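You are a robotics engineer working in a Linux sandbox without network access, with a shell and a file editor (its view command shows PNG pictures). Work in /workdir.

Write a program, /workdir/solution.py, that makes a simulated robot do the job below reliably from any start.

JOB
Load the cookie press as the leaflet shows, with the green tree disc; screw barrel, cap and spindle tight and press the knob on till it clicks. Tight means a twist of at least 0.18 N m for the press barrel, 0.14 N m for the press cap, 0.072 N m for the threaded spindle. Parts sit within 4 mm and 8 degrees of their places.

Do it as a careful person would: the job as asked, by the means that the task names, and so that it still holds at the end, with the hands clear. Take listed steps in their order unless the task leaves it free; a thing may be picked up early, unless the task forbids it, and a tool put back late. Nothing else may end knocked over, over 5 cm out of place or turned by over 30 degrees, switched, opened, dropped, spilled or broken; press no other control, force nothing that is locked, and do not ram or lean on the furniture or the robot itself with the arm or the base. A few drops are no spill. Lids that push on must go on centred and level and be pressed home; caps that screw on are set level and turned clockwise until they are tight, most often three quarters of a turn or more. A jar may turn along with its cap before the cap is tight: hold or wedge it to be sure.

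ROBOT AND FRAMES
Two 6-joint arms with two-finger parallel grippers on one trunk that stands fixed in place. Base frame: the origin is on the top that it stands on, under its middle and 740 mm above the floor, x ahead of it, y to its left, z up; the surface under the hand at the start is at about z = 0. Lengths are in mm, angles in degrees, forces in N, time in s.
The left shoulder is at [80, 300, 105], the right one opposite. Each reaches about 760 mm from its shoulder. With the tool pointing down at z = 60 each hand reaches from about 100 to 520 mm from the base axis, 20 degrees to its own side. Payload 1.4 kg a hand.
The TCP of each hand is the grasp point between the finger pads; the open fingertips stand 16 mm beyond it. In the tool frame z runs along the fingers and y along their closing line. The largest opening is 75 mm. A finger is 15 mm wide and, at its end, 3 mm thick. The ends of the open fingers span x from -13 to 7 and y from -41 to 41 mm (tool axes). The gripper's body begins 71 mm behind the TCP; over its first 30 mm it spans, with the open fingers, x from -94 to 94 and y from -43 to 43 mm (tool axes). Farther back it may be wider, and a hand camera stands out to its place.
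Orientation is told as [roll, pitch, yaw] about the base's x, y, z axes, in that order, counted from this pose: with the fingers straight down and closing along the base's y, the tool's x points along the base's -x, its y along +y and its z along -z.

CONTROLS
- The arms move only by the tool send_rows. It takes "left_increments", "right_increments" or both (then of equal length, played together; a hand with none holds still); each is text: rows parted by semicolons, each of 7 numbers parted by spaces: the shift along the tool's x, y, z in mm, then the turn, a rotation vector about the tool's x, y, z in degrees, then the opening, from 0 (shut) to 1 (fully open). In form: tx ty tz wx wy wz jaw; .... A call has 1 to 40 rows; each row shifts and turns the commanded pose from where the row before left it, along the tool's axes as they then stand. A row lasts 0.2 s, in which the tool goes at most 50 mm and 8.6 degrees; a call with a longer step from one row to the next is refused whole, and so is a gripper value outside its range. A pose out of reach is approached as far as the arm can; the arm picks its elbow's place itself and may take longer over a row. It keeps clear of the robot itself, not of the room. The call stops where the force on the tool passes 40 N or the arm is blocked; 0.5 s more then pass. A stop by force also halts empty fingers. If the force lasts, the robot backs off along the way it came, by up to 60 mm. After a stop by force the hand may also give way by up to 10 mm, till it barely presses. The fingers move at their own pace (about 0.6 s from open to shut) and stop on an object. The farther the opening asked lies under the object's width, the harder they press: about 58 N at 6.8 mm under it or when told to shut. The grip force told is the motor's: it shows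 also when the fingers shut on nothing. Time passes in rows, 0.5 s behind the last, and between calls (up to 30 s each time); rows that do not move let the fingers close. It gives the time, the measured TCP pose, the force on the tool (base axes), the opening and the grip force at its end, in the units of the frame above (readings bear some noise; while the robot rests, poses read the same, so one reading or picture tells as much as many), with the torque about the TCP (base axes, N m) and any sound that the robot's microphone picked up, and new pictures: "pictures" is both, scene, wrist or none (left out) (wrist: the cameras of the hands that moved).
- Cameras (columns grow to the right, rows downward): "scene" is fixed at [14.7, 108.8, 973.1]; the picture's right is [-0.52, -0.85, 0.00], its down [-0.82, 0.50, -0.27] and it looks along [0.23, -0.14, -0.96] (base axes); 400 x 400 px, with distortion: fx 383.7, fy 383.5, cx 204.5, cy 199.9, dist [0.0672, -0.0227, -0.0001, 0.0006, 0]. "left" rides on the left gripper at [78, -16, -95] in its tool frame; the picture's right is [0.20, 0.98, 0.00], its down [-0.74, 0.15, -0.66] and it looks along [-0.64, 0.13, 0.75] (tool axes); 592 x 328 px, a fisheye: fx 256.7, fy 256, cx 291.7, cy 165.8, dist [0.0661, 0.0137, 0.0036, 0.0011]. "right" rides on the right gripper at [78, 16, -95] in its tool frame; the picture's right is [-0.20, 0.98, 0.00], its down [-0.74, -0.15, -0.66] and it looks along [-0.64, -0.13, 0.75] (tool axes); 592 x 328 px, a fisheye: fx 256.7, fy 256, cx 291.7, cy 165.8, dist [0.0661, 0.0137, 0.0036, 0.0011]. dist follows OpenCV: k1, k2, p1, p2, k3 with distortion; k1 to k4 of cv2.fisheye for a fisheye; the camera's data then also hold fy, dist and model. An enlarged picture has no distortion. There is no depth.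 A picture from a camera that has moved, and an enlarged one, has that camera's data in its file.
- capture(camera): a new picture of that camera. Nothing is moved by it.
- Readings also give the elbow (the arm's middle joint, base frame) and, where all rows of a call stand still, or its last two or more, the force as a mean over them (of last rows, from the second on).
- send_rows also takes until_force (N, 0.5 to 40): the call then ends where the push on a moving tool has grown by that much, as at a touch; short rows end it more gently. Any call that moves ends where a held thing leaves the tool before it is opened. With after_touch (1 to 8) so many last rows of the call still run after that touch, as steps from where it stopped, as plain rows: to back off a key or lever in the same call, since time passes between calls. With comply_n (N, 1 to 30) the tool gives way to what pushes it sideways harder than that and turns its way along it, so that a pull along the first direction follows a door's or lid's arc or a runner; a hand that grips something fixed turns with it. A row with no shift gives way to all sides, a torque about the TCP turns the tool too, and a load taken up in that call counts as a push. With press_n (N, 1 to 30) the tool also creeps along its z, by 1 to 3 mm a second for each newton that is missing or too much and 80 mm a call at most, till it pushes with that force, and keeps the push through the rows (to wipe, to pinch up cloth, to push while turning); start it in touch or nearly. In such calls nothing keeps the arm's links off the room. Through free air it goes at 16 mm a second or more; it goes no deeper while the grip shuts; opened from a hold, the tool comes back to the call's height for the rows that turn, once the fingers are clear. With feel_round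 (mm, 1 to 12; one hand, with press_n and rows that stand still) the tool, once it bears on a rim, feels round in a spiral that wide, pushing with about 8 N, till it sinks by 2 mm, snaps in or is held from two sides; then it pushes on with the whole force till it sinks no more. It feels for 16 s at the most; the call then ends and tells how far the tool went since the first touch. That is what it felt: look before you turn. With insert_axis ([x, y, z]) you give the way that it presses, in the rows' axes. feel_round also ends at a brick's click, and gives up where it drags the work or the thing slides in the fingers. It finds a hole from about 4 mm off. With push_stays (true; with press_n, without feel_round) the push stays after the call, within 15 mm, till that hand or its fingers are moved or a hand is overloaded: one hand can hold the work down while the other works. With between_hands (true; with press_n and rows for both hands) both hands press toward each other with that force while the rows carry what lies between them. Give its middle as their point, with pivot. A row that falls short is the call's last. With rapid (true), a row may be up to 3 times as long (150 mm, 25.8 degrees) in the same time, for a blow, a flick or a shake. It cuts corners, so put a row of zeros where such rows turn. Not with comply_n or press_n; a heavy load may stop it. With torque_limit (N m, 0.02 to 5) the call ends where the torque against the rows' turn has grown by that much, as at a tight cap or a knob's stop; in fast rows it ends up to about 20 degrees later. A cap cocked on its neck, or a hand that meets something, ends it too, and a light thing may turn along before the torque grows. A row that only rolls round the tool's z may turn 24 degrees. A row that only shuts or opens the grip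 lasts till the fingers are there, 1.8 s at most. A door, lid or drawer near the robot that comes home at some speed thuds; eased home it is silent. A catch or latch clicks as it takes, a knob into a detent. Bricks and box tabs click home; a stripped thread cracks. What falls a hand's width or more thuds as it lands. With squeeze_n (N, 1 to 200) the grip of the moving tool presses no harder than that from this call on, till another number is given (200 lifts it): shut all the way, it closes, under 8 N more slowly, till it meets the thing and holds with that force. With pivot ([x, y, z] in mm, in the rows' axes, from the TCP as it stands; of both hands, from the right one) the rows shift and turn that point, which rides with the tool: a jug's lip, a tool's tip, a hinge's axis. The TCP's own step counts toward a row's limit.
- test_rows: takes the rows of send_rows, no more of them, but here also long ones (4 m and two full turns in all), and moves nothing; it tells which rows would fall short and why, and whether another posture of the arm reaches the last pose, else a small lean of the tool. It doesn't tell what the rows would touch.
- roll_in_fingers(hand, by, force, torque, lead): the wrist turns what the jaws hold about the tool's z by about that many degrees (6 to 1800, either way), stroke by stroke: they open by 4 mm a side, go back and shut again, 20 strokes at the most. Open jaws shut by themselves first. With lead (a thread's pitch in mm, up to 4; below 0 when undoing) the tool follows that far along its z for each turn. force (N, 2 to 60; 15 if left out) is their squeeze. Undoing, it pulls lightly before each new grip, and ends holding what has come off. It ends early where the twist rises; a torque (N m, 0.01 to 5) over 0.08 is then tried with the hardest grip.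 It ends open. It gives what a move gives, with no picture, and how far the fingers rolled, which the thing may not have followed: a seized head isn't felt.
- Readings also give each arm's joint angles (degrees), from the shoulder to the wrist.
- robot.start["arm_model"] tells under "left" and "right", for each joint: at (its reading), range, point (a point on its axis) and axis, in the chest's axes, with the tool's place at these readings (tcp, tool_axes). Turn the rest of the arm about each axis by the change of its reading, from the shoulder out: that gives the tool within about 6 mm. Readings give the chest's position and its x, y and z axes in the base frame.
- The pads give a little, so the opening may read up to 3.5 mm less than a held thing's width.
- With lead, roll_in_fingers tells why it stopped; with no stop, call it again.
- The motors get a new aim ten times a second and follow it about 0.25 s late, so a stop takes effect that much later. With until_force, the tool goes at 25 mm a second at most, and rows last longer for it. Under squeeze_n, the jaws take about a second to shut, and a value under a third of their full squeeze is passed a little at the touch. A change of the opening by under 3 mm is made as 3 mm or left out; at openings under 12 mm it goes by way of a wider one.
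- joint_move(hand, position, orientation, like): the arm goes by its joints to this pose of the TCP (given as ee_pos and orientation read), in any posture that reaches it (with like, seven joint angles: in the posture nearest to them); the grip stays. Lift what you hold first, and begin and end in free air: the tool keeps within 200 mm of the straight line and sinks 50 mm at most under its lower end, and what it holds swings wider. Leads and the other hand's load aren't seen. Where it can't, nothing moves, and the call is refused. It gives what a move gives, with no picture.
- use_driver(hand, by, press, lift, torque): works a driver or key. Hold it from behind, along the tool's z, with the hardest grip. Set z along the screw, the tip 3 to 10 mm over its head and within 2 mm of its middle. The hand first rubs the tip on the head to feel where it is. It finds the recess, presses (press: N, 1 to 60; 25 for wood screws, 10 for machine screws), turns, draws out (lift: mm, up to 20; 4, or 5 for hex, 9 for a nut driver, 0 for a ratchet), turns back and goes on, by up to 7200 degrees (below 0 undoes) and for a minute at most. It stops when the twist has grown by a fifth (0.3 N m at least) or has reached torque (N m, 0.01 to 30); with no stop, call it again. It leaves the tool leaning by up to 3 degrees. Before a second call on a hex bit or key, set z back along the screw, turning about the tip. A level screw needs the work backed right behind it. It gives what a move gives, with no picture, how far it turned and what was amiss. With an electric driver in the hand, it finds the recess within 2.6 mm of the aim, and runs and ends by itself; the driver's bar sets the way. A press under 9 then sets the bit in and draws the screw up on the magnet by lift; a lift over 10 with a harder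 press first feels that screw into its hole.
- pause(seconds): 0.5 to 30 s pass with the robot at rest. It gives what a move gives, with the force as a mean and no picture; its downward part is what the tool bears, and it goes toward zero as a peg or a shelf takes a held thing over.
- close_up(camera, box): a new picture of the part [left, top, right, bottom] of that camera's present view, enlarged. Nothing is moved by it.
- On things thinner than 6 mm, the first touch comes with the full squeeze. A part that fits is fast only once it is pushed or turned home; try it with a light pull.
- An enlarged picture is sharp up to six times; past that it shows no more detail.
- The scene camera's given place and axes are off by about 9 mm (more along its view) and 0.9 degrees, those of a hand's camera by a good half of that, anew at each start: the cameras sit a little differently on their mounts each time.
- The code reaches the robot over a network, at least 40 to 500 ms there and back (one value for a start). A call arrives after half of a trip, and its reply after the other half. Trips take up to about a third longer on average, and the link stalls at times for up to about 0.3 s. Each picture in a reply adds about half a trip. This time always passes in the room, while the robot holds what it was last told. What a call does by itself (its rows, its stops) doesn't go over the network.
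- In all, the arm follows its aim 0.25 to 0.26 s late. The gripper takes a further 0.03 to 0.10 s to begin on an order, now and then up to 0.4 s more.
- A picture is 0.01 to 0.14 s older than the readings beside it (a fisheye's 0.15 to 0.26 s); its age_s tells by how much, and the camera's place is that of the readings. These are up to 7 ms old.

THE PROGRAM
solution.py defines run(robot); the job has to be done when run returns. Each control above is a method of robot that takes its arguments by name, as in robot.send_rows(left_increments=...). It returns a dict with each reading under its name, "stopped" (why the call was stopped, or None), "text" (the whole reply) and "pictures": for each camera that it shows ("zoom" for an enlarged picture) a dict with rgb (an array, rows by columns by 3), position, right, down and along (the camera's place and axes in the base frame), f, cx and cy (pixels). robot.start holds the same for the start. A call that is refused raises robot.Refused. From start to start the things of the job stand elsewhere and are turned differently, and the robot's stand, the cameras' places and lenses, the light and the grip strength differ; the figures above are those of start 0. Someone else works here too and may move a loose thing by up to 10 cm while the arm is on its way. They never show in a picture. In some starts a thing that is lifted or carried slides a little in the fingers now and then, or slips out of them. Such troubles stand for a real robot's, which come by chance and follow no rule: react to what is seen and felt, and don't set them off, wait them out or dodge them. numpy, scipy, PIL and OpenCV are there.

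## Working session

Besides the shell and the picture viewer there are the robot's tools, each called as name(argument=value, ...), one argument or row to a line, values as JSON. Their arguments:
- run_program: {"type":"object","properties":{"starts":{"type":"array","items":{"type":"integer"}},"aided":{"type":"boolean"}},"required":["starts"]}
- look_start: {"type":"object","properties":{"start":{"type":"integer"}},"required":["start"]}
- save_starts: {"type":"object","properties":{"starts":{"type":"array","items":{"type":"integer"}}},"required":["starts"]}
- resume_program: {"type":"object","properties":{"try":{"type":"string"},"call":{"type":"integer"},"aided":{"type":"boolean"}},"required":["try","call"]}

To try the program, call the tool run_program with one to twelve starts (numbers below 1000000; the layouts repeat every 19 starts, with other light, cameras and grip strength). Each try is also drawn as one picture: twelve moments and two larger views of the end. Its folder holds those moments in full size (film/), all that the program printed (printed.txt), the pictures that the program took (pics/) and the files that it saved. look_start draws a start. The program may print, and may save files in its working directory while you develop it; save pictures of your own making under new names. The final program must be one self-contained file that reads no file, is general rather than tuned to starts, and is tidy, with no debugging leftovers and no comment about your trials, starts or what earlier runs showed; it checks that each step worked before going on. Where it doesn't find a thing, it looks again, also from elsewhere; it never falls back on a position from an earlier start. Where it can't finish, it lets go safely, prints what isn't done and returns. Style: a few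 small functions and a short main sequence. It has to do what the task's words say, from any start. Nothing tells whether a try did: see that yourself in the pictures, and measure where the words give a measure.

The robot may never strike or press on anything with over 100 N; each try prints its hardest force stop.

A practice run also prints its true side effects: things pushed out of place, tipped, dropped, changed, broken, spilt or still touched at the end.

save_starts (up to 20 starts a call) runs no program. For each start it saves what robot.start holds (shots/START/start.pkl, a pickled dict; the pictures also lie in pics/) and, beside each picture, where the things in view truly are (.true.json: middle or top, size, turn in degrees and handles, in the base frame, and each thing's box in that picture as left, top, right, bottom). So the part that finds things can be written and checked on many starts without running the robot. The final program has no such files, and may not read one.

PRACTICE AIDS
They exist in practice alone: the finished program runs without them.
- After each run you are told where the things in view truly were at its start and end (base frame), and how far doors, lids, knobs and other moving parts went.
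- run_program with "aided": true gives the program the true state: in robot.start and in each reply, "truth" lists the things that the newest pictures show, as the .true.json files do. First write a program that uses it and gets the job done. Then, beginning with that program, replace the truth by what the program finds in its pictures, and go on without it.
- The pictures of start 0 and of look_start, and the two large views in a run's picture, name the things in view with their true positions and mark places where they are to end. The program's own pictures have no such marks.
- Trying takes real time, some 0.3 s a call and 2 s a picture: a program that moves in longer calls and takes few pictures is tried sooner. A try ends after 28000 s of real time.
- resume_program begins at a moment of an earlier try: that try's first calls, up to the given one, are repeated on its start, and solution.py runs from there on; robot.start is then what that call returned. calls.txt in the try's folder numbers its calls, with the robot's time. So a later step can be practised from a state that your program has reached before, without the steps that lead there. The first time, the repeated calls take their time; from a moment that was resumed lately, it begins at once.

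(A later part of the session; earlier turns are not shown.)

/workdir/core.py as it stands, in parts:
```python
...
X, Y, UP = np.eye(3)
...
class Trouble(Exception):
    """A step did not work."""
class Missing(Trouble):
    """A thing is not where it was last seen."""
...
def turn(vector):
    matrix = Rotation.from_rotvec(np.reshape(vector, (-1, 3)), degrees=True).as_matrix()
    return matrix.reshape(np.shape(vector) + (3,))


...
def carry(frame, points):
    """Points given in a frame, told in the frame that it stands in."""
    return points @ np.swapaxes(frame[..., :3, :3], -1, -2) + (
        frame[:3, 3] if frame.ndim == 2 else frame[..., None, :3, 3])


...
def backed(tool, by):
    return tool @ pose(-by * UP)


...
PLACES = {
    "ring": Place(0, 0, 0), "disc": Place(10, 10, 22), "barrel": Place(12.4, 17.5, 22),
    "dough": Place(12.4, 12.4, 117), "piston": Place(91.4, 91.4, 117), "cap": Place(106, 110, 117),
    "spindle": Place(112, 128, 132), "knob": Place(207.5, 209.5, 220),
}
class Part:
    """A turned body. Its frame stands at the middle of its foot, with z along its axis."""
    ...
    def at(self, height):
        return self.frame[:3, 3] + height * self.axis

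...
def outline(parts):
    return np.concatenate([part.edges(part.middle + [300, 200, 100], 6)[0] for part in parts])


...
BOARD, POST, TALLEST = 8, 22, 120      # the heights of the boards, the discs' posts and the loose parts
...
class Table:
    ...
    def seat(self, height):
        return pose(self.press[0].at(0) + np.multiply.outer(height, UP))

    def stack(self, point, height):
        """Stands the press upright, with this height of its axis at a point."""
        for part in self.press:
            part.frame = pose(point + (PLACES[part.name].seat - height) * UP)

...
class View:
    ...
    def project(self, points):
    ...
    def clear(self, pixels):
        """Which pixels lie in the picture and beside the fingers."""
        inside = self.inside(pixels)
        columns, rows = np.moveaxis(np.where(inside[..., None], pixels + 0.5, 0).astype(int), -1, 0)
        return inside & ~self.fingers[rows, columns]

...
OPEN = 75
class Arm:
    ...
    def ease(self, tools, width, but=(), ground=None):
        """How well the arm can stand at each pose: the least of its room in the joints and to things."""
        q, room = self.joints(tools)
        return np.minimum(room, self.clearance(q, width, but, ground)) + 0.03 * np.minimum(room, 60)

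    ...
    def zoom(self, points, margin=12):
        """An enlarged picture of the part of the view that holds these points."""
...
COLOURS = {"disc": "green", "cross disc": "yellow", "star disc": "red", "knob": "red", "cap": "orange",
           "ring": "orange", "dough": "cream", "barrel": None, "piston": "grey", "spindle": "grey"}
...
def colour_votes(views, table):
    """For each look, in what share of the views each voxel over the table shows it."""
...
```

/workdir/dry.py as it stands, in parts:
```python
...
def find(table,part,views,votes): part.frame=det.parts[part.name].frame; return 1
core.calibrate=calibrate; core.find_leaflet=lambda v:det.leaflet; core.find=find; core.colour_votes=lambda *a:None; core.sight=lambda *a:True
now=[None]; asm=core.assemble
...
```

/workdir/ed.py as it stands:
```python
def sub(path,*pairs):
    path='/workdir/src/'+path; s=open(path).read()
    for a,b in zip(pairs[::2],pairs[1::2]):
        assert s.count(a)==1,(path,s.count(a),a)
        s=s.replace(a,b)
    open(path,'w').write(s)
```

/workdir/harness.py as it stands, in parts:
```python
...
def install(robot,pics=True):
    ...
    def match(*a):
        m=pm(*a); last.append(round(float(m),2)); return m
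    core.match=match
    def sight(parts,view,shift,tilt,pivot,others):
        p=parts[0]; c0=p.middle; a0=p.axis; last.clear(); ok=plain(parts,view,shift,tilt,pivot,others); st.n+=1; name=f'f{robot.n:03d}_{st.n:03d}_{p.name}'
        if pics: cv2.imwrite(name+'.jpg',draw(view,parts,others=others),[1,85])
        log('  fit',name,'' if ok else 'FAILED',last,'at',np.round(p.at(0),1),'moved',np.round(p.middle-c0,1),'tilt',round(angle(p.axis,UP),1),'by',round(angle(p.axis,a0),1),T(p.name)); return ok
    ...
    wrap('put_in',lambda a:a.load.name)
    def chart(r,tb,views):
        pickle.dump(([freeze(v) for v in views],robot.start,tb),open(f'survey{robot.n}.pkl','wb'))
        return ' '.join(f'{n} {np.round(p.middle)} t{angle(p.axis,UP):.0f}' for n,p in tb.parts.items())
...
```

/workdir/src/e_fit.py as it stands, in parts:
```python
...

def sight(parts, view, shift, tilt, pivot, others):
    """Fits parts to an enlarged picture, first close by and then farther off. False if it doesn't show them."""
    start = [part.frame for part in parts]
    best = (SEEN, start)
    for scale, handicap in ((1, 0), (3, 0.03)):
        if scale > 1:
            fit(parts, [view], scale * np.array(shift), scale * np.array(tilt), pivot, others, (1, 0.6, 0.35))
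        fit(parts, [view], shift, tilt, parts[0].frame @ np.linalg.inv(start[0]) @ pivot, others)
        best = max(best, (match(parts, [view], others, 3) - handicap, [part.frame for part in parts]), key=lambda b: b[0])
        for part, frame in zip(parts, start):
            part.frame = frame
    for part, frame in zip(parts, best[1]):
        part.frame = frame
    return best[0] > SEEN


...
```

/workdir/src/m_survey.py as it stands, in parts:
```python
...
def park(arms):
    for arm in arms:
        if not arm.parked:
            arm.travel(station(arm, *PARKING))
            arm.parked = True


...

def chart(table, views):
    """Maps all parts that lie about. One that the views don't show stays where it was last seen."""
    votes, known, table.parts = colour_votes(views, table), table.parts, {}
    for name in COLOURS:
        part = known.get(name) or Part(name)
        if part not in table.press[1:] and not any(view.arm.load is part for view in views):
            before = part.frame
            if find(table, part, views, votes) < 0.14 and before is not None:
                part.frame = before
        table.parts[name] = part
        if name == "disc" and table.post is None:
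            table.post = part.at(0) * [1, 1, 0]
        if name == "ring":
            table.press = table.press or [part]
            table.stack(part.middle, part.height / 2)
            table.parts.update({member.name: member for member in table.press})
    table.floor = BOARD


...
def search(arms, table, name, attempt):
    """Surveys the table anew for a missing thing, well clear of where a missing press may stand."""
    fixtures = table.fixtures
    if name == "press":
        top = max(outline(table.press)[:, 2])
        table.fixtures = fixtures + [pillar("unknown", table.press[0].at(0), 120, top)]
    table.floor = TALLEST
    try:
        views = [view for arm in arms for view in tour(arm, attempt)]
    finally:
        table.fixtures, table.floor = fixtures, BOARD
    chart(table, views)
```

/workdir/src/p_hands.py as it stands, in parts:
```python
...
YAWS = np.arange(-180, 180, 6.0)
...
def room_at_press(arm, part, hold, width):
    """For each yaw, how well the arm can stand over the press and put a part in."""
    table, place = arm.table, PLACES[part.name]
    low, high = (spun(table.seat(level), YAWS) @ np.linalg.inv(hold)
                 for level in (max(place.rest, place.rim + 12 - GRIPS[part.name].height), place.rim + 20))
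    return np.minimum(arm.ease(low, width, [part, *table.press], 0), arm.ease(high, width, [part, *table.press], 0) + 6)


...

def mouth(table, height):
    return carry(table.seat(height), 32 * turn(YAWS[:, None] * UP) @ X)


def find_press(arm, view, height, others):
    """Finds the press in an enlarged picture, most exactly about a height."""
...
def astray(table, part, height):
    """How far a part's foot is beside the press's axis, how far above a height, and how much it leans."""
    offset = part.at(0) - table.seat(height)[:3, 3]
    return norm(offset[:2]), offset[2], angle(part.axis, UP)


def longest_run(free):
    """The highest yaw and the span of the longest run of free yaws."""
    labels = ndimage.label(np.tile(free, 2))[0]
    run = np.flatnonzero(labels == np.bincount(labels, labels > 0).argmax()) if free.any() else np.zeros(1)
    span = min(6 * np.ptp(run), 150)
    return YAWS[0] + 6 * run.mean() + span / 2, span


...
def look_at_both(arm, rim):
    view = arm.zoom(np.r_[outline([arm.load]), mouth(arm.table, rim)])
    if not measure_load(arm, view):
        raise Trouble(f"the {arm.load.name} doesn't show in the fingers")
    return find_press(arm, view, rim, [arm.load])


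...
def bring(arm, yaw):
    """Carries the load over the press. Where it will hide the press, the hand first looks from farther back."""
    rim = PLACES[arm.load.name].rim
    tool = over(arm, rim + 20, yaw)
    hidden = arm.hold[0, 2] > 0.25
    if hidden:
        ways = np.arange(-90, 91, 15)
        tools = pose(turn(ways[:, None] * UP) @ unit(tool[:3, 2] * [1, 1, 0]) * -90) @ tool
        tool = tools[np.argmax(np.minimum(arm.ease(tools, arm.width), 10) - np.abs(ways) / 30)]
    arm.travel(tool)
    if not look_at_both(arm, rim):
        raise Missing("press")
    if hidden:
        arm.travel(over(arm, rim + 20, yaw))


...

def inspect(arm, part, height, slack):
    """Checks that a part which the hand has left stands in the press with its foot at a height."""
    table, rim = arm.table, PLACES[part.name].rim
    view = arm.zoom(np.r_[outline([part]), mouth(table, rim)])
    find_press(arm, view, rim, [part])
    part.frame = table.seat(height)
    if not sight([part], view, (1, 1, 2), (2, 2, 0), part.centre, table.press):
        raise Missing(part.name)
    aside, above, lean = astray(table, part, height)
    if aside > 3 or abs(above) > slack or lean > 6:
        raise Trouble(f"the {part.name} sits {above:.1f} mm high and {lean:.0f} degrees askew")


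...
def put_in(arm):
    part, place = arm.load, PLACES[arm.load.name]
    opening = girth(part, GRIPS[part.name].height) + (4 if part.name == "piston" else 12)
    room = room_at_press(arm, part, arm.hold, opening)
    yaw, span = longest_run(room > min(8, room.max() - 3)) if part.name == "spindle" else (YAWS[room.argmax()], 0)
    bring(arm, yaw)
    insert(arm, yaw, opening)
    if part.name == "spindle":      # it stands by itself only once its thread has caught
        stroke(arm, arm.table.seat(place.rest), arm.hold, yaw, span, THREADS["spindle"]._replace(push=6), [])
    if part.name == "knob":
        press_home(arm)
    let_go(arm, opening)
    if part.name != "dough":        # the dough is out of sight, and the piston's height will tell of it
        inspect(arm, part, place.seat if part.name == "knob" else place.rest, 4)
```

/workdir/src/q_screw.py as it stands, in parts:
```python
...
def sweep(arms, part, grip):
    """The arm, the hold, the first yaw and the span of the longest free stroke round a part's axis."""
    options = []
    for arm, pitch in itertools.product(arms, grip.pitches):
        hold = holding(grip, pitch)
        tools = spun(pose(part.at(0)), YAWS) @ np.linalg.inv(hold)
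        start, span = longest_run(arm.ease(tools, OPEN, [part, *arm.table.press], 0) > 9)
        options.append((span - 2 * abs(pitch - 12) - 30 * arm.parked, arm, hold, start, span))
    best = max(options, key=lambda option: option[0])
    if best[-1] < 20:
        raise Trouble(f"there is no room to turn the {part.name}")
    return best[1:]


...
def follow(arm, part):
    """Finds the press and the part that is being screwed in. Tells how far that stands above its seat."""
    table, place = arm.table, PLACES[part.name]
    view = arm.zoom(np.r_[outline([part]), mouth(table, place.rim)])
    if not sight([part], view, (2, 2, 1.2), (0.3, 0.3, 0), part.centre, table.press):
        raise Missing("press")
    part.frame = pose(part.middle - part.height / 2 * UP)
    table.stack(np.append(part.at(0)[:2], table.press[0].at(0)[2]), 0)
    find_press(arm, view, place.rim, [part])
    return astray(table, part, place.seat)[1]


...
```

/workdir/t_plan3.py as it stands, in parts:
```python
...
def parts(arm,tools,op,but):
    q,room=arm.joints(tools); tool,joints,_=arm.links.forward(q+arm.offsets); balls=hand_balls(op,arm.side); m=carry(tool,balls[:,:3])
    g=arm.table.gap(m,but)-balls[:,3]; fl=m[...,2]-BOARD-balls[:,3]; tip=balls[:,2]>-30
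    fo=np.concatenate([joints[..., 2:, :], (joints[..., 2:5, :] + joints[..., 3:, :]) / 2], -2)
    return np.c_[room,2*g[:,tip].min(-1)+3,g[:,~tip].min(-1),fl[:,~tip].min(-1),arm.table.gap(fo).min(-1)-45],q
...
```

View /workdir/tmp/m.png

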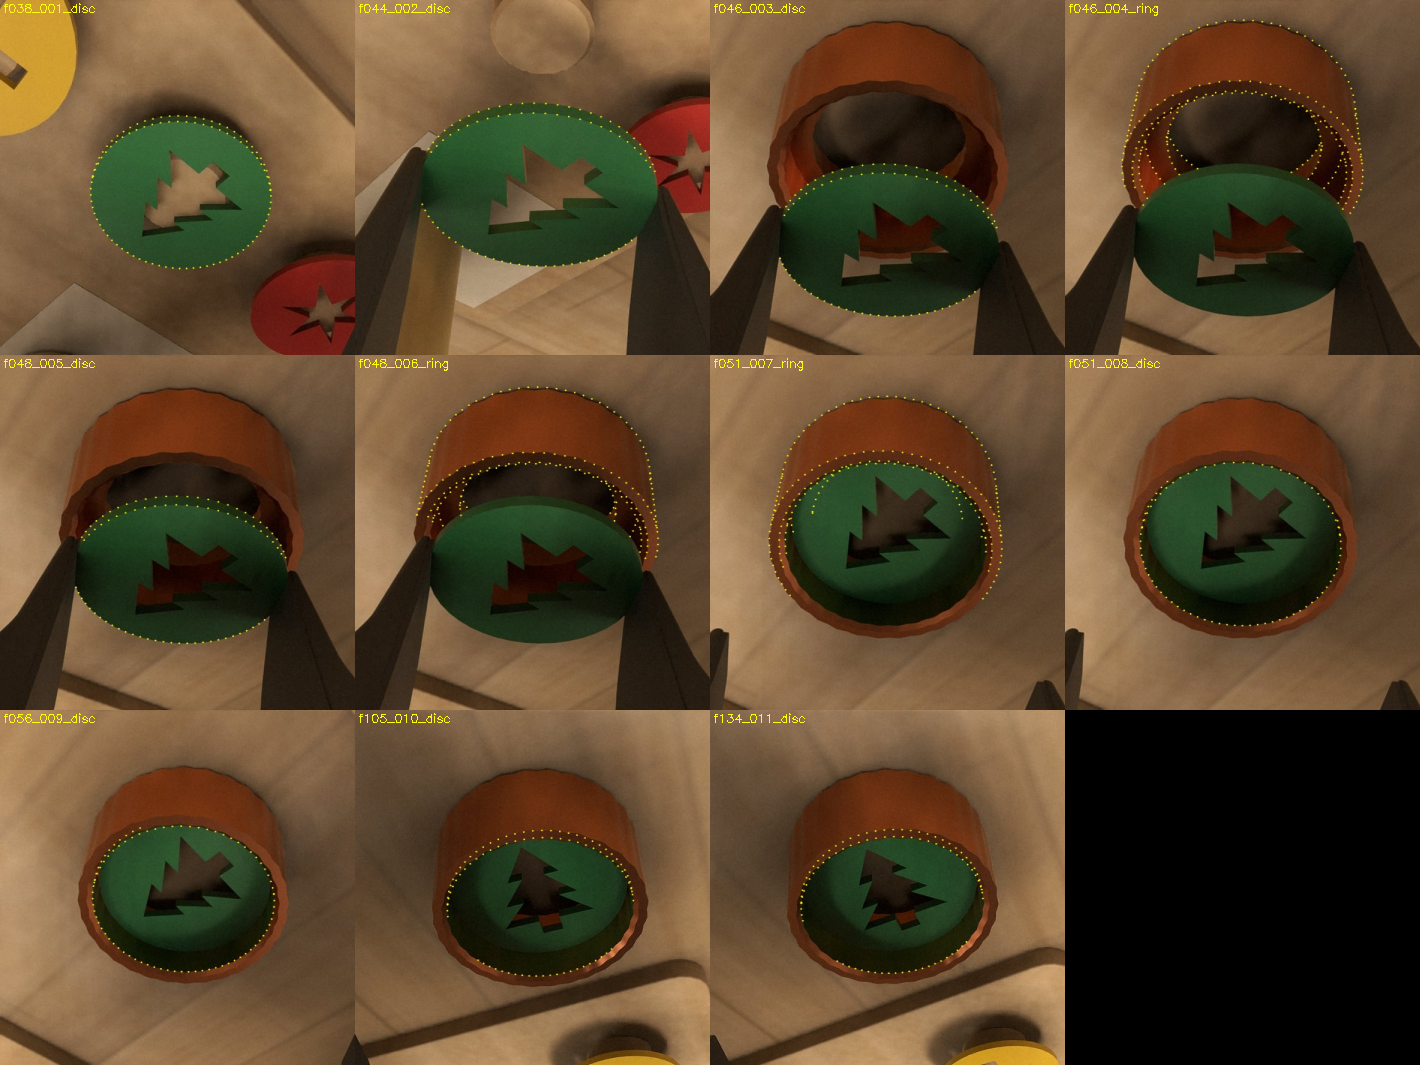

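```bash
cd /workdir; python - <<'E'
from ed import sub
sub('e_fit.py','''def sight(parts, view, shift, tilt, pivot, others):
    """Fits parts to an enlarged picture, first close by and then farther off. False if it doesn't show them."""''','''def sight(parts, view, shift, tilt, pivot, others, scales=(1, 3)):
    """Fits parts to an enlarged picture, first close by and then farther off. False if it doesn't show them."""''',
'''    for scale, handicap in ((1, 0), (3, 0.03)):''','''    for scale in scales:''',
'''        best = max(best, (match(parts, [view], others, 3) - handicap, [part.frame for part in parts]), key=lambda b: b[0])
''','''        merit = match(parts, [view], others, 3) - 0.015 * (scale - 1)
        best = max(best, (merit, [part.frame for part in parts]), key=lambda option: option[0])
''')
sub('p_hands.py','''def inspect(arm, part, height, slack):
    """Checks that a part which the hand has left stands in the press with its foot at a height."""
    table, rim = arm.table, PLACES[part.name].rim
    view = arm.zoom(np.r_[outline([part]), mouth(table, rim)])
    find_press(arm, view, rim, [part])
    part.frame = table.seat(height)
    if not sight([part], view, (1, 1, 2), (2, 2, 0), part.centre, table.press):
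        raise Missing(part.name)
    aside, above, lean = astray(table, part, height)
    if aside > 3 or abs(above) > slack or lean > 6:
        raise Trouble(f"the {part.name} sits {above:.1f} mm high and {lean:.0f} degrees askew")
''','''def green_share(view, points):
    columns, rows = np.rint(view.project(points)[view.clear(view.project(points))]).astype(int).T
    return np.sum(view.rgb[rows, columns, 1] > view.rgb[rows, columns, 0]) / max(len(rows), 1)


def inspect(arm, part):
    """Checks that a part which the hand has left rests in the press."""
    table, place = arm.table, PLACES[part.name]
    part.frame = table.seat(place.rest)
    view = arm.zoom(np.r_[outline([part]), circle(table, place.rim)])
    if not find_press(arm, view, place.rim, [part]):
        raise Missing("press")
    part.frame = table.seat(place.rest)
    if part.name == "disc":     # the ring's wall mirrors it, so its colour tells more than its edges
        seen = green_share(view, circle(table, place.rim, 26)) < 0.03 < 0.5 < green_share(view, circle(table, 12, 19))
    else:
        seen = sight([part], view, (1, 1, 2), (2, 2, 0), part.centre, table.press)
    if not seen:
        raise Missing(part.name)
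    aside, above, lean = astray(table, part, place.rest)
    if aside > 3.5 or above > 3.5 or part.at(0)[2] < table.seat(place.seat - 4)[2, 3] or lean > 6:
        raise Trouble(f"the {part.name} sits {above:.0f} mm high and {lean:.0f} degrees askew")
''','''        inspect(arm, part, place.seat if part.name == "knob" else place.rest, 4)''','''        inspect(arm, part)''',
'''def mouth(table, height):
    return carry(table.seat(height), 32 * turn(YAWS[:, None] * UP) @ X)''','''def circle(table, height, radius=32):
    return carry(table.seat(height), radius * turn(YAWS[:, None] * UP) @ X)''','mouth(arm.table, rim)','circle(arm.table, rim)',
'ways = np.arange(-90, 91, 15)','ways = np.arange(-180, 180, 15)',
'arm.ease(high, width, [part, *table.press], 0) + 6)','arm.ease(high, width, [part, *table.press], 0) + 2)')
sub('q_screw.py','mouth(table, place.rim)','circle(table, place.rim)','''        start, span = longest_run(arm.ease(tools, OPEN, [part, *arm.table.press], 0) > 9)
''','''        rooms = [arm.ease(backed(tools, by), OPEN, [part, *arm.table.press], 0) for by in (0, 35)]
        start, span = longest_run((rooms[0] > 9) & (rooms[1] > 3))
''')
sub('m_survey.py','''    table.floor = TALLEST
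    try:
''','''    table.floor = TALLEST
    try:
        park(arms)
''','''    chart(table, views)


''','''    chart(table, views, [arm.load for arm in arms] + table.press[name == "press":])


''','''def chart(table, views):
    """Maps all parts that lie about. One that the views don't show stays where it was last seen."""
    votes, known, table.parts = colour_votes(views, table), table.parts, {}
    for name in COLOURS:
        part = known.get(name) or Part(name)
        if part not in table.press[1:] and not any(view.arm.load is part for view in views):
            before = part.frame
            if find(table, part, views, votes) < 0.14 and before is not None:
                part.frame = before
        table.parts[name] = part
        if name == "disc" and table.post is None:
            table.post = part.at(0) * [1, 1, 0]
        if name == "ring":
            table.press = table.press or [part]
            table.stack(part.middle, part.height / 2)
            table.parts.update({member.name: member for member in table.press})
    table.floor = BOARD
''','''def chart(table, views, but=()):
    """Maps the parts that lie about. One that the views don't show stays where it was last seen."""
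    votes, known = colour_votes(views, table), table.parts
    table.parts = {part.name: part for part in but if part} if known and known["ring"] in but else {}
    for name in COLOURS:
        part = known.get(name) or Part(name)
        before = part.frame
        if part not in but and find(table, part, views, votes) < 0.14 and before is not None:
            part.frame = before
        table.parts[name] = part
        if name == "disc" and table.post is None:
            table.post = part.at(0) * [1, 1, 0]
        if name == "ring":
            table.press = table.press or [part]
            table.stack(part.middle, part.height / 2)
    table.floor = BOARD
''')
E
sed -i 's/def sight(parts,view,shift,tilt,pivot,others):/def sight(parts,view,shift,tilt,pivot,others,*more):/; s/plain(parts,view,shift,tilt,pivot,others)/plain(parts,view,shift,tilt,pivot,others,*more)/; s/def chart(r,tb,views):/def chart(r,tb,views,*a):/' harness.py
sed -i 's/core.sight=lambda \*a:True/core.sight=lambda *a:True; core.green_share=lambda v,p:float(np.ptp(p[:,0])<45)/' dry.py
sed -i 's/table.press\[name == "press":\]/table.press[int(name == "press"):]/' src/m_survey.py
sh build.sh; export OMP_NUM_THREADS=1; (for i in 0 5 6 8; do python dry.py $i 2>&1 | grep -v "press is loaded" | tail -3; done) > tmp/a.txt & (for i in 10 13 14 18; do python dry.py $i 2>&1| grep -v "press is loaded" | tail -3; done) > tmp/b.txt; wait; cat tmp/a.txt tmp/b.txt | cut -c1-200
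```

```text
0 484 calls 776 s cpu 10 views 16 l16.0/12 l0.8/70 l15.5/28 r16.0/12 r16.0/12 r16.0/30 r5.8/-45 l12:138 r12:150 r30:78
5 440 calls 726 s cpu 9 views 16 l15.8/12 r2.5/-65 l15.5/28 r16.0/12 r16.0/12 r16.0/30 r16.0/28 r12:150 r12:150 r30:90
6 439 calls 709 s cpu 10 views 16 l16.0/12 l16.0/55 l13.0/65 r15.5/20 r16.0/12 r16.0/30 r14.1/35 l20:138 r12:150 r36:96
8 426 calls 692 s cpu 8 views 16 l16.0/12 l15.5/63 l15.5/28 r16.0/12 r15.4/12 r16.0/30 r14.8/28 l12:150 r12:150 r30:96
10 450 calls 730 s cpu 9 views 16 l16.0/12 r15.5/63 l15.4/28 r16.0/12 r15.1/12 r16.0/30 r4.6/22 r12:150 r12:150 r30:84
13 428 calls 705 s cpu 9 views 16 l16.0/12 l13.5/-65 l15.5/28 r15.5/20 r16.0/12 r16.0/30 l14.2/35 l12:150 r12:150 r30:96
14 461 calls 747 s cpu 9 views 16 l16.0/12 l15.5/63 l16.0/20 l16.0/12 r16.0/12 r16.0/30 r15.2/28 l12:150 r12:138 r30:84
18 461 calls 732 s cpu 9 views 16 l16.0/12 l14.5/-55 l15.5/28 r15.0/12 r15.3/12 r15.9/30 r6.7/28 l12:150 r12:150 r30:72
```

```bash
cd /workdir; ls; ls src; wc -l src/*.py core.py; cat solution.py; cat build.sh; cat lg.sh
```

```text
__pycache__
ba.py
build.sh
cal
core.py
dev.py
dry.py
ed.py
errfit.py
errfit2.py
fake.py
harness.py
kin.py
lg.sh
mont.py
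off.py
pics
ref
runs
shots
solution.py
src
start0
t_abs.py
t_base.py
t_cal.py
t_calib.py
t_col.py
t_design.py
t_find.py
t_find2.py
t_hand.py
t_lay.py
t_plan.py
t_plan2.py
t_plan3.py
t_prof.py
t_ref.py
t_rz.py
t_st.py
t_stiff.py
t_tips.py
t_v2.py
t_v3.py
t_view.py
tmp
vis.py
a_geom.py
a_parts.py
b_cam.py
c_calib.py
d_arm.py
e_fit.py
f_find.py
m_survey.py
p_hands.py
q_screw.py
z_main.py
   141 src/a_geom.py
   176 src/a_parts.py
    76 src/b_cam.py
    93 src/c_calib.py
   181 src/d_arm.py
    90 src/e_fit.py
   171 src/f_find.py
    80 src/m_survey.py
   264 src/p_hands.py
    85 src/q_screw.py
    73 src/z_main.py
  1430 core.py
  2860 total
import sys; sys.path.insert(0,'/workdir')
from harness import *
def run(robot): dev_run(robot)
cat /workdir/src/*.py > /workdir/core.py
# lg.sh RUN : compact log
sed "s/TRUTH ring/T/; s/  */ /g; s/\['stops so far[^]]*\]//" runs/$1/log.txt | cut -c1-${2:-200}
```

```bash
cd /workdir; cat src/a_geom.py src/a_parts.py src/b_cam.py src/c_calib.py
```

```text
"""Loads a cookie press with two arms, as its leaflet shows.

The hand cameras first calibrate the arms and survey the table. Every part is round, so its
place is found by fitting its turned outline to the edges in a picture. Lengths are in mm,
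angles in degrees, poses are 4 x 4 matrices in the base frame.
"""
import itertools
from collections import namedtuple
from functools import cached_property

import cv2
import numpy as np
from scipy import ndimage
from scipy.spatial.transform import Rotation

X, Y, UP = np.eye(3)
HANGING = np.diag([-1.0, 1.0, -1.0])    # the tool's axes with the fingers straight down


class Trouble(Exception):
    """A step did not work."""


class Missing(Trouble):
    """A thing is not where it was last seen."""

    def __init__(self, name):
        super().__init__(f"the {name} is not where it should be")
        self.name = name


# ---------------------------------------------------------------- geometry

def norm(v):
    return np.linalg.norm(v, axis=-1)


def unit(v):
    return v / (norm(v)[..., None] + 1e-12)


def turn(vector):
    matrix = Rotation.from_rotvec(np.reshape(vector, (-1, 3)), degrees=True).as_matrix()
    return matrix.reshape(np.shape(vector) + (3,))


def turn_of(matrix):
    return Rotation.from_matrix(matrix.reshape(-1, 3, 3)).as_rotvec(degrees=True).reshape(matrix.shape[:-1])


def angle(a, b):
    return np.degrees(np.arctan2(norm(np.cross(a, b)), np.sum(a * b, -1)))


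def pose(point=(0, 0, 0), axes=np.eye(3)):
    point = np.asarray(point, float)
    out = np.zeros(np.broadcast_shapes(point.shape[:-1], axes.shape[:-2]) + (4, 4))
    out[..., :3, :3], out[..., :3, 3], out[..., 3, 3] = axes, point, 1
    return out


def carry(frame, points):
    """Points given in a frame, told in the frame that it stands in."""
    return points @ np.swapaxes(frame[..., :3, :3], -1, -2) + (
        frame[:3, 3] if frame.ndim == 2 else frame[..., None, :3, 3])


def swing(point, vector):
    """The motion that turns by a rotation vector about a point."""
    axes = turn(vector)
    return pose(point - axes @ point, axes)


def lifted(frame, by):
    return pose(np.multiply.outer(by, UP)) @ frame


def backed(tool, by):
    return tool @ pose(-by * UP)


def spun(frame, yaws):
    return frame @ pose(axes=turn(np.multiply.outer(yaws, UP)))


def across(axis):
    """Two directions square to an axis and to each other."""
    u = unit(np.cross(Y if abs(axis[1]) < 0.9 else UP, axis))
    return u, np.cross(axis, u)


def facing(yaw, pitch=0.0, lean=0.0):
    """Tool axes: the fingers point down, then out by pitch and aside by lean, toward yaw."""
    outer = np.multiply.outer
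    return turn(outer(yaw, UP)) @ turn(outer(lean, X)) @ turn(outer(pitch, -Y)) @ HANGING


class Linkage:
    """An arm's kinematics, for many postures at once."""
    JOINTS = [0, 1, 3, 4, 5, 6]

    def __init__(self, model, chest):
        self.home, self.limits, points, axes = (
            np.array(model[key])[self.JOINTS] for key in ("at", "range", "point", "axis"))
        self.points, self.axes = points + chest, unit(axes)
        self.tool = pose(np.add(model["tcp"], chest), turn(turn_of(np.array(model["tool_axes"]).T)))

    def forward(self, q):
        """The tool's pose, and a point on each joint's axis with its direction."""
        frame, points, axes = np.eye(4), [], []
        for j in range(6):
            frame = frame @ swing(self.points[j], (q[..., j, None] - self.home[j]) * self.axes[j])
            axes.append(frame[..., :3, :3] @ self.axes[j])
            points.append(frame[..., :3, :3] @ self.points[j] + frame[..., :3, 3])
        return frame @ self.tool, np.stack(points, -2), np.stack(axes, -2)

    def inverse(self, goal):
        """Joint angles for tool poses, and how many degrees they keep from the joints' ends."""
        q = np.zeros(goal.shape[:-2] + (6,)) + self.home
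        wrist = goal[..., :3, :] @ np.linalg.solve(self.tool, np.append(self.points[5], 1))
        out = wrist - self.points[0]
        heading = np.degrees(np.arctan2(out[..., 1], out[..., 0]))
        q[..., 0] = heading * self.axes[0, 2]
        side = turn(heading[..., None] * UP) @ Y
        roll = np.arctan2(np.sum(goal[..., :3, 0] * side, -1), np.sum(goal[..., :3, 1] * side, -1))
        q[..., 5] = -np.degrees(roll) * self.axes[5, 2]
        for _ in range(25):
            tool, points, axes = self.forward(q)
            twist = turn_of(goal[..., :3, :3] @ np.swapaxes(tool[..., :3, :3], -1, -2))
            miss = np.concatenate([goal[..., :3, 3] - tool[..., :3, 3], 3 * twist], -1)
            if norm(miss).max() < 0.01:
                break
            lever = np.radians(np.cross(axes, tool[..., None, :3, 3] - points))
            slope = np.concatenate([lever, 3 * axes], -1)
            step = np.linalg.solve(slope @ np.swapaxes(slope, -1, -2) + 0.02 * np.eye(6),
                                   slope @ miss[..., None])[..., 0]
            q = q + step * 20 / np.maximum(20, norm(step))[..., None]
        room = np.minimum(q - self.limits[:, 0], self.limits[:, 1] - q).min(-1)
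        return q, np.where(norm(miss) < 0.5, room, -90.0)


# ---------------------------------------------------------------- parts

# Half sections as (radius, height) corners, counterclockwise.
SECTIONS = {
    "ring": [(20.4, 0), (27.6, 0), (27.6, 22), (25.3, 22), (24, 20.8), (24, 10), (18.7, 10)],
    "disc": [(0, 0), (23.4, 0), (23.4, 2.4), (0, 2.4)],
    "barrel": [(21.4, 0), (23.4, 0), (23.4, 105), (21.4, 105)],
    "dough": [(0, 0), (17.3, 0), (19.3, 2), (19.3, 77), (17.3, 79), (0, 79)],
    "piston": [(0, 0), (18.9, 0), (20.35, 1.5), (20.35, 13), (9.5, 13), (9.5, 23), (6.7, 23), (5.7, 22),
               (5.7, 8), (0, 8)],
    "cap": [(24, 0), (27.7, 0), (27.7, 14), (25.6, 16), (11, 17), (11, 26), (6.6, 26), (5.4, 24.9),
            (5.4, 12), (24, 12)],
    "spindle": [(0, 0), (4.7, 0), (4.7, 82), (10.9, 82), (10.9, 96), (4, 96), (4, 107), (2.8, 108), (0, 108)],
    "knob": [(0, 0), (19, 0), (22, 3), (22, 15), (16, 21), (0, 21)],
}


# The heights of each part's foot: in the finished press, where it rests when it is put in,
# and the height of the rim that it has to pass.
Place = namedtuple("Place", "seat rest rim")
PLACES = {
    "ring": Place(0, 0, 0), "disc": Place(10, 10, 22), "barrel": Place(12.4, 17.5, 22),
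    "dough": Place(12.4, 12.4, 117), "piston": Place(91.4, 91.4, 117), "cap": Place(106, 110, 117),
    "spindle": Place(112, 128, 132), "knob": Place(207.5, 209.5, 220),
}


class Part:
    """A turned body. Its frame stands at the middle of its foot, with z along its axis."""
    GRAIN, BORDER = 0.25, 4

    def __init__(self, name, section=None, frame=None):
        self.name, self.frame, self.dent = name, frame, 0.0     # dent: the share of its y that a grip takes
        self.section = np.array(SECTIONS[name.split()[-1]] if section is None else section, float)
        self.radius, self.height = self.section.max(0)
        self.limit = np.array([self.radius, self.height + self.BORDER]) + self.BORDER
        solid = np.zeros((self.limit / self.GRAIN).astype(int)[::-1] + 2, np.uint8)
        cv2.fillPoly(solid, [np.rint((self.section + [0, self.BORDER]) / self.GRAIN).astype(np.int32)], 1)
        self.field = (ndimage.distance_transform_edt(1 - solid) - ndimage.distance_transform_edt(solid)) * self.GRAIN

    @property
    def axis(self):
        return self.frame[:3, 2]

    def at(self, height):
        return self.frame[:3, 3] + height * self.axis

    @property
    def middle(self):
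        return self.at(self.height / 2)

    @property
    def centre(self):
        return self.frame @ pose(self.height / 2 * UP)

    def gap(self, points):
        """How far points lie outside of the body."""
        offset = points - self.frame[:3, 3]
        height = offset @ self.axis
        radius = np.sqrt(np.abs(np.einsum("...i,...i", offset, offset) - height ** 2))
        r, h = np.minimum(radius, self.limit[0]), np.clip(height + self.BORDER, 0, self.limit[1])
        near = self.field[(h / self.GRAIN + 0.5).astype(int), (r / self.GRAIN + 0.5).astype(int)]
        return near + np.hypot(radius - r, height + self.BORDER - h)

    def edges(self, eye, spacing):
        """Points on the creases and on the outline as seen from the eye, with the edges' directions."""
        eye = carry(np.linalg.inv(self.frame), eye)
        points, directions = [], []
        for (r, h), (r2, h2) in zip(self.section, np.roll(self.section, -1, 0)):
            around = np.linspace(0, 2 * np.pi, int(2 * np.pi * r / spacing), endpoint=False)
            out = np.c_[np.cos(around), np.sin(around), 0 * around]
            points.append(r * out + h * UP)
            directions.append(np.cross(UP, out))
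            if h == h2 or r + r2 == 0:
                continue
            grazing = (r + (eye[2] - h) * (r2 - r) / (h2 - h)) / norm(eye[:2])
            share = np.linspace(0, 1, int(abs(h2 - h) / spacing) + 2)[1:-1, None]
            for side in (-1, 1) if abs(grazing) < 1 else ():
                around = np.arctan2(eye[1], eye[0]) + side * np.arccos(grazing)
                out = np.array([np.cos(around), np.sin(around), 0])
                along = (r2 - r) * out + (h2 - h) * UP
                points.append(r * out + h * UP + share * along)
                directions.append(unit(along) + 0 * share)
        return carry(self.frame, np.concatenate(points)), np.concatenate(directions) @ self.frame[:3, :3].T

    def hides(self, points, eye):
        """Which points the body hides from the eye."""
        toward, walked = unit(eye - points), np.full(len(points), 0.5)
        hidden = np.zeros(len(points), bool)
        for _ in range(40):
            gap = self.gap(points + walked[:, None] * toward)
            hidden |= gap < -0.4
            walked = np.minimum(walked + np.maximum(0.6 * gap, 0.2 + 0.15 * walked.clip(0, 8)), norm(eye - points))
        return hidden


def standing(point, axis=UP):
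    """A frame at a point, with z along an axis."""
    return pose(point, np.column_stack([*across(axis), axis]))


def outline(parts):
    return np.concatenate([part.edges(part.middle + [300, 200, 100], 6)[0] for part in parts])


# ---------------------------------------------------------------- the hand

# A finger's cuts: the tool's z, from x, to x, and the thickness.
FINGER = np.array([(15.5, 0, 7, 3), (0, -13, 7, 6), (-25, -33, 7, 13), (-45, -56, 6, 21), (-59, -84, 5, 26),
                   (-71, -86, 4, 26)])


def finger_corners(width):
    """The corners of both fingers' cuts at an opening, in the tool's frame."""
    return np.array([[[(x, side * (width / 2 + y), z) for x in (back, front) for y in (0, thick)]
                      for z, back, front, thick in FINGER] for side in (-1, 1)])


def hand_balls(width, side):
    """Balls that cover the hand, as x, y, z and radius in the tool's frame."""
    balls = []
    for z in (14, 9, 3, -4, -12, -22, -33, -45, -57, -66):
        back, front, thick = (np.interp(-z, -FINGER[:, 0], FINGER[:, k]) for k in (1, 2, 3))
        radius = thick / 2
        for x in np.linspace(back + radius, front - radius, int((front - back) / (thick + 4)) + 2):
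            balls += [(x, sign * (width / 2 + radius), z, radius) for sign in (-1, 1)]
    balls += [(x, y, -87, 17) for x in (-79, -55, -31, -7) for y in (-36, -12, 12, 36)]
    balls += [(-44, 0, z, 36) for z in (-115, -145)]
    return np.array(balls + [(22, -5 * side, -122, 14), (54, -10 * side, -115, 14), (86, -16 * side, -106, 20)])


# ---------------------------------------------------------------- the table

BOARD, POST, TALLEST = 8, 22, 120      # the heights of the boards, the discs' posts and the loose parts


def pillar(name, foot, radius, height):
    return Part(name, [(0, 0), (radius, 0), (radius, height), (0, height)], pose(foot))


class Table:
    """What stands where."""

    def __init__(self):
        self.parts, self.press, self.leaflet = {}, [], None      # press: the parts put together so far
        self.floor, self.post = TALLEST, None       # what the hands stay above; the green disc's post
        self.fixtures = [pillar("pole", (0, 0, 0), 25, 500), pillar("pole's foot", (0, 0, 0), 55, 25),
                         pillar("left base", (65, 300, 0), 55, 150), pillar("right base", (65, -300, 0), 55, 150)]

    def seat(self, height):
        return pose(self.press[0].at(0) + np.multiply.outer(height, UP))

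    def stack(self, point, height):
        """Stands the press upright, with this height of its axis at a point."""
        for part in self.press:
            part.frame = pose(point + (PLACES[part.name].seat - height) * UP)

    def around(self, part):
        return [thing for thing in self.things([part]) if norm(thing.middle - part.middle) < 150]

    def things(self, but=()):
        return [thing for thing in (*self.parts.values(), *self.fixtures) if thing not in but]

    def gap(self, points, but=()):
        """How far points keep from the things on the table."""
        gap = np.full(points.shape[:-1], 70.0)
        if self.leaflet is not None:
            frame, half = self.leaflet
            beyond = np.abs((points - frame[:3, 3]) @ frame[:3, :3]) - half
            gap = np.minimum(gap, norm(np.maximum(beyond, 0)) + np.minimum(beyond.max(-1), 0))
        for thing in self.things(but):
            near = norm(points - thing.middle) < np.hypot(thing.radius, thing.height / 2) + 70
            gap[near] = np.minimum(gap[near], thing.gap(points[near]))
        return gap


# ---------------------------------------------------------------- cameras

def camera_pose(picture):
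    return pose(picture["position"], turn(turn_of(np.array([picture[key] for key in ("right", "down", "along")]).T)))


class View:
    """A hand camera's picture with the posture that it was taken in."""

    def __init__(self, arm, picture):
        self.arm, self.q, self.width, self.rgb = arm, arm.q, arm.width, picture["rgb"]
        self.focus = np.array([picture["f"], picture.get("fy", picture["f"])])
        self.centre = np.array([picture["cx"], picture["cy"]])
        self.fisheye = picture["dist"] if picture.get("model") == "fisheye" else None
        self.grain = self.focus[0] / arm.lens["f"] / 2 if self.fisheye is None else 1.0
        self.place()

    def place(self):
        self.tool = self.arm.links.forward(self.q + self.arm.offsets)[0]
        self.frame = self.tool @ self.arm.mount
        self.eye = self.frame[:3, 3]

    def bend(self, off_axis):
        return np.polyval(np.append(self.fisheye[::-1], 1), off_axis ** 2)

    def project(self, points):
        local = (points - self.eye) @ self.frame[:3, :3]
        side = norm(local[..., :2]) + 1e-9
        off_axis = np.arctan2(side, local[..., 2])
        if self.fisheye is None:
            radius = np.tan(np.minimum(off_axis, 1.5))
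        else:
            radius = off_axis * self.bend(off_axis)
        return self.centre + self.focus * local[..., :2] * (radius / side)[..., None]

    def rays(self, pixels):
        """Directions of sight in the camera's own axes."""
        flat = (pixels - self.centre) / self.focus
        radius = norm(flat)[..., None]
        off_axis = np.arctan(radius)
        if self.fisheye is not None:
            for _ in range(12):
                off_axis = radius / self.bend(off_axis)
        return np.concatenate([unit(flat) * np.sin(off_axis), np.cos(off_axis)], -1)

    def inside(self, pixels, border=2):
        return np.all((pixels > border) & (pixels < np.array(self.rgb.shape[1::-1]) - 1 - border), -1)

    @cached_property
    def fingers(self):
        """The pixels that the fingers cover."""
        mask = np.zeros(self.rgb.shape[:2], np.uint8)
        for cuts in self.project(carry(self.tool, finger_corners(self.width + 1.5))):
            for lower, upper in zip(cuts, cuts[1:]):
                corners = np.concatenate([lower, upper]).clip(-9000, 9000)
                cv2.fillConvexPoly(mask, cv2.convexHull(corners.astype(np.int32)), 1)
        return ndimage.distance_transform_edt(1 - mask) < 0.012 * self.focus[0] if mask.any() else mask > 0

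    def clear(self, pixels):
        """Which pixels lie in the picture and beside the fingers."""
        inside = self.inside(pixels)
        columns, rows = np.moveaxis(np.where(inside[..., None], pixels + 0.5, 0).astype(int), -1, 0)
        return inside & ~self.fingers[rows, columns]

    @cached_property
    def tones(self):
        """Brightness and two hues, on scales that shade and colour cast only shift."""
        red, green, blue = np.moveaxis(np.log(self.rgb + np.float32(12)), -1, 0)
        return np.stack([(red + green + blue) / 3, 1.5 * (red - green), 1.2 * (green - blue)], -1)

    def slopes(self, blur):
        """The tones' steps to the right and downward, at a blur in pixels."""
        smooth = cv2.GaussianBlur(self.tones, (0, 0), blur) * np.float32(2.5 * blur / 8)
        return cv2.Sobel(smooth, -1, 1, 0), cv2.Sobel(smooth, -1, 0, 1)


# ---------------------------------------------------------------- calibration

FINGERTIPS = np.array([[5.3, -38.6, 15.0], [5.3, 38.6, 15.0]])     # open, in the tool's frame


def matched_rays(views):
    """For pairs of views, the rays to the features that both show."""
    sift, matcher = cv2.SIFT_create(900, contrastThreshold=0.015), cv2.BFMatcher()
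    features = []
    for view in views:
        points, looks = sift.detectAndCompute(cv2.cvtColor(view.rgb, cv2.COLOR_RGB2GRAY), None)
        features.append((view.rays(np.array([p.pt for p in points]) - 0.25), looks))
    for i, j in itertools.combinations(range(len(views)), 2):
        pairs = [(m.queryIdx, m.trainIdx) for m, rival in matcher.knnMatch(features[i][1], features[j][1], k=2)
                 if m.distance < 0.72 * rival.distance]
        pairs = np.array(pairs, int).reshape(-1, 2)
        a, b = features[i][0][pairs[:, 0]], features[j][0][pairs[:, 1]]
        moved = angle(a, b) > 1
        if moved.sum() >= 15:
            yield i, j, a[moved], b[moved]


def fingertip_rays(views):
    """Rays to the tips of the open fingers, which stay dark and in place while the hand moves."""
    view, zoom = views[0], 4
    grey = np.percentile([v.rgb[..., 0] for v in views], 75, axis=0).astype(np.float32)
    grey = cv2.resize(grey, None, fx=zoom, fy=zoom, interpolation=cv2.INTER_CUBIC)
    rays = []
    for tip in FINGERTIPS:
        end, root = view.project(carry(view.tool, np.array([tip, tip - 15 * UP])))
        corner = ((end - 40) * zoom).astype(int)
        patch = grey[corner[1]:corner[1] + 80 * zoom, corner[0]:corner[0] + 80 * zoom]
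        dark = patch < (np.percentile(patch, 4) + np.median(patch)) / 2
        labels = ndimage.label(dark)[0]
        finger = labels == np.bincount(labels[-1][labels[-1] > 0], minlength=1).argmax()
        pixels = (np.argwhere(finger)[:, ::-1] + corner + 0.5) / zoom - 0.5
        reach = pixels @ unit(end - root)
        rays.append(view.rays(pixels[reach > reach.max() - 1.2].mean(0)))
    return np.array(rays)


def calibrate(arms, views):
    """Finds each arm's joint offsets and camera mount, such that all views agree.

    The unknowns are six offsets and six mount errors an arm, and each view's play in the joints.
    """
    pairs = list(matched_rays(views))
    if len(pairs) < 2 * len(views):
        raise Trouble("the hand cameras show too little to calibrate the arms by")
    tips = [fingertip_rays([v for v in views if v.arm is arm]) for arm in arms]
    mounts = [arm.mount for arm in arms]
    spread = np.concatenate([[1.5, 0.7, 1, 2.5, 2.5, 2.5, 5, 5, 5, 0.5, 0.5, 0.5]] * len(arms)
                            + [[0.12, 0.08, 0.1, 0.2, 0.2, 0.2]] * len(views))
    owner = [arms.index(view.arm) for view in views]
    columns = [np.r_[12 * k:12 * k + 12, 12 * len(arms) + 6 * i + np.arange(6)] for i, k in enumerate(owner)]

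    def mount(k, x):
        return pose(mounts[k][:3, 3] + x[..., 6:9], turn(x[..., 9:12]) @ mounts[k][:3, :3])

    def nudged(x):
        return x + 1e-3 * np.eye(len(x) + 1, len(x), -1)

    def add(where, misses, tolerance, weight):
        slope = (misses[1:] - misses[0]) / 1e-3
        weighted = slope * weight / (1 + (misses[0] / tolerance) ** 2) ** 2
        np.add.at(curvature, np.ix_(where, where), weighted @ slope.T)
        np.add.at(gradient, where, weighted @ misses[0])

    x = np.zeros(len(spread))
    for tolerance in np.r_[np.geomspace(4, 0.2, 12), 0.2, 0.2]:
        curvature, gradient = np.diag(spread ** -2), x / spread ** 2
        frames = []
        for view, k, where in zip(views, owner, columns):
            y = nudged(x[where])
            frames.append(view.arm.links.forward(view.q + y[:, :6] + y[:, 12:])[0] @ mount(k, y))
        for i, j, a, b in pairs:
            one, other = frames[i][np.r_[0:19, [0] * 18]], frames[j][np.r_[[0] * 19, 1:19]]
            base = unit(other[:, None, :3, 3] - one[:, None, :3, 3])
            a, b = a @ np.swapaxes(one[:, :3, :3], 1, 2), b @ np.swapaxes(other[:, :3, :3], 1, 2)
            gap = np.sum(np.cross(a, b) * base, -1) / np.hypot(norm(np.cross(a, base)), norm(np.cross(b, base)))
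            add(np.r_[columns[i], columns[j]], np.degrees(gap), tolerance, 0.3 / tolerance ** 2)
        for k, seen in enumerate(tips):
            where = np.arange(12 * k, 12 * k + 12)
            expected = unit(carry(np.linalg.inv(mount(k, nudged(x[where]))), FINGERTIPS))
            add(where, np.degrees(expected - seen).reshape(13, -1), 10 * tolerance, 40)
        x -= np.linalg.solve(curvature, gradient)
    for k, arm in enumerate(arms):
        arm.offsets, arm.mount = x[12 * k:12 * k + 6], mount(k, x[12 * k:12 * k + 12])
    for i, view in enumerate(views):
        view.q = view.q + x[columns[i][12:]]
        view.place()
```

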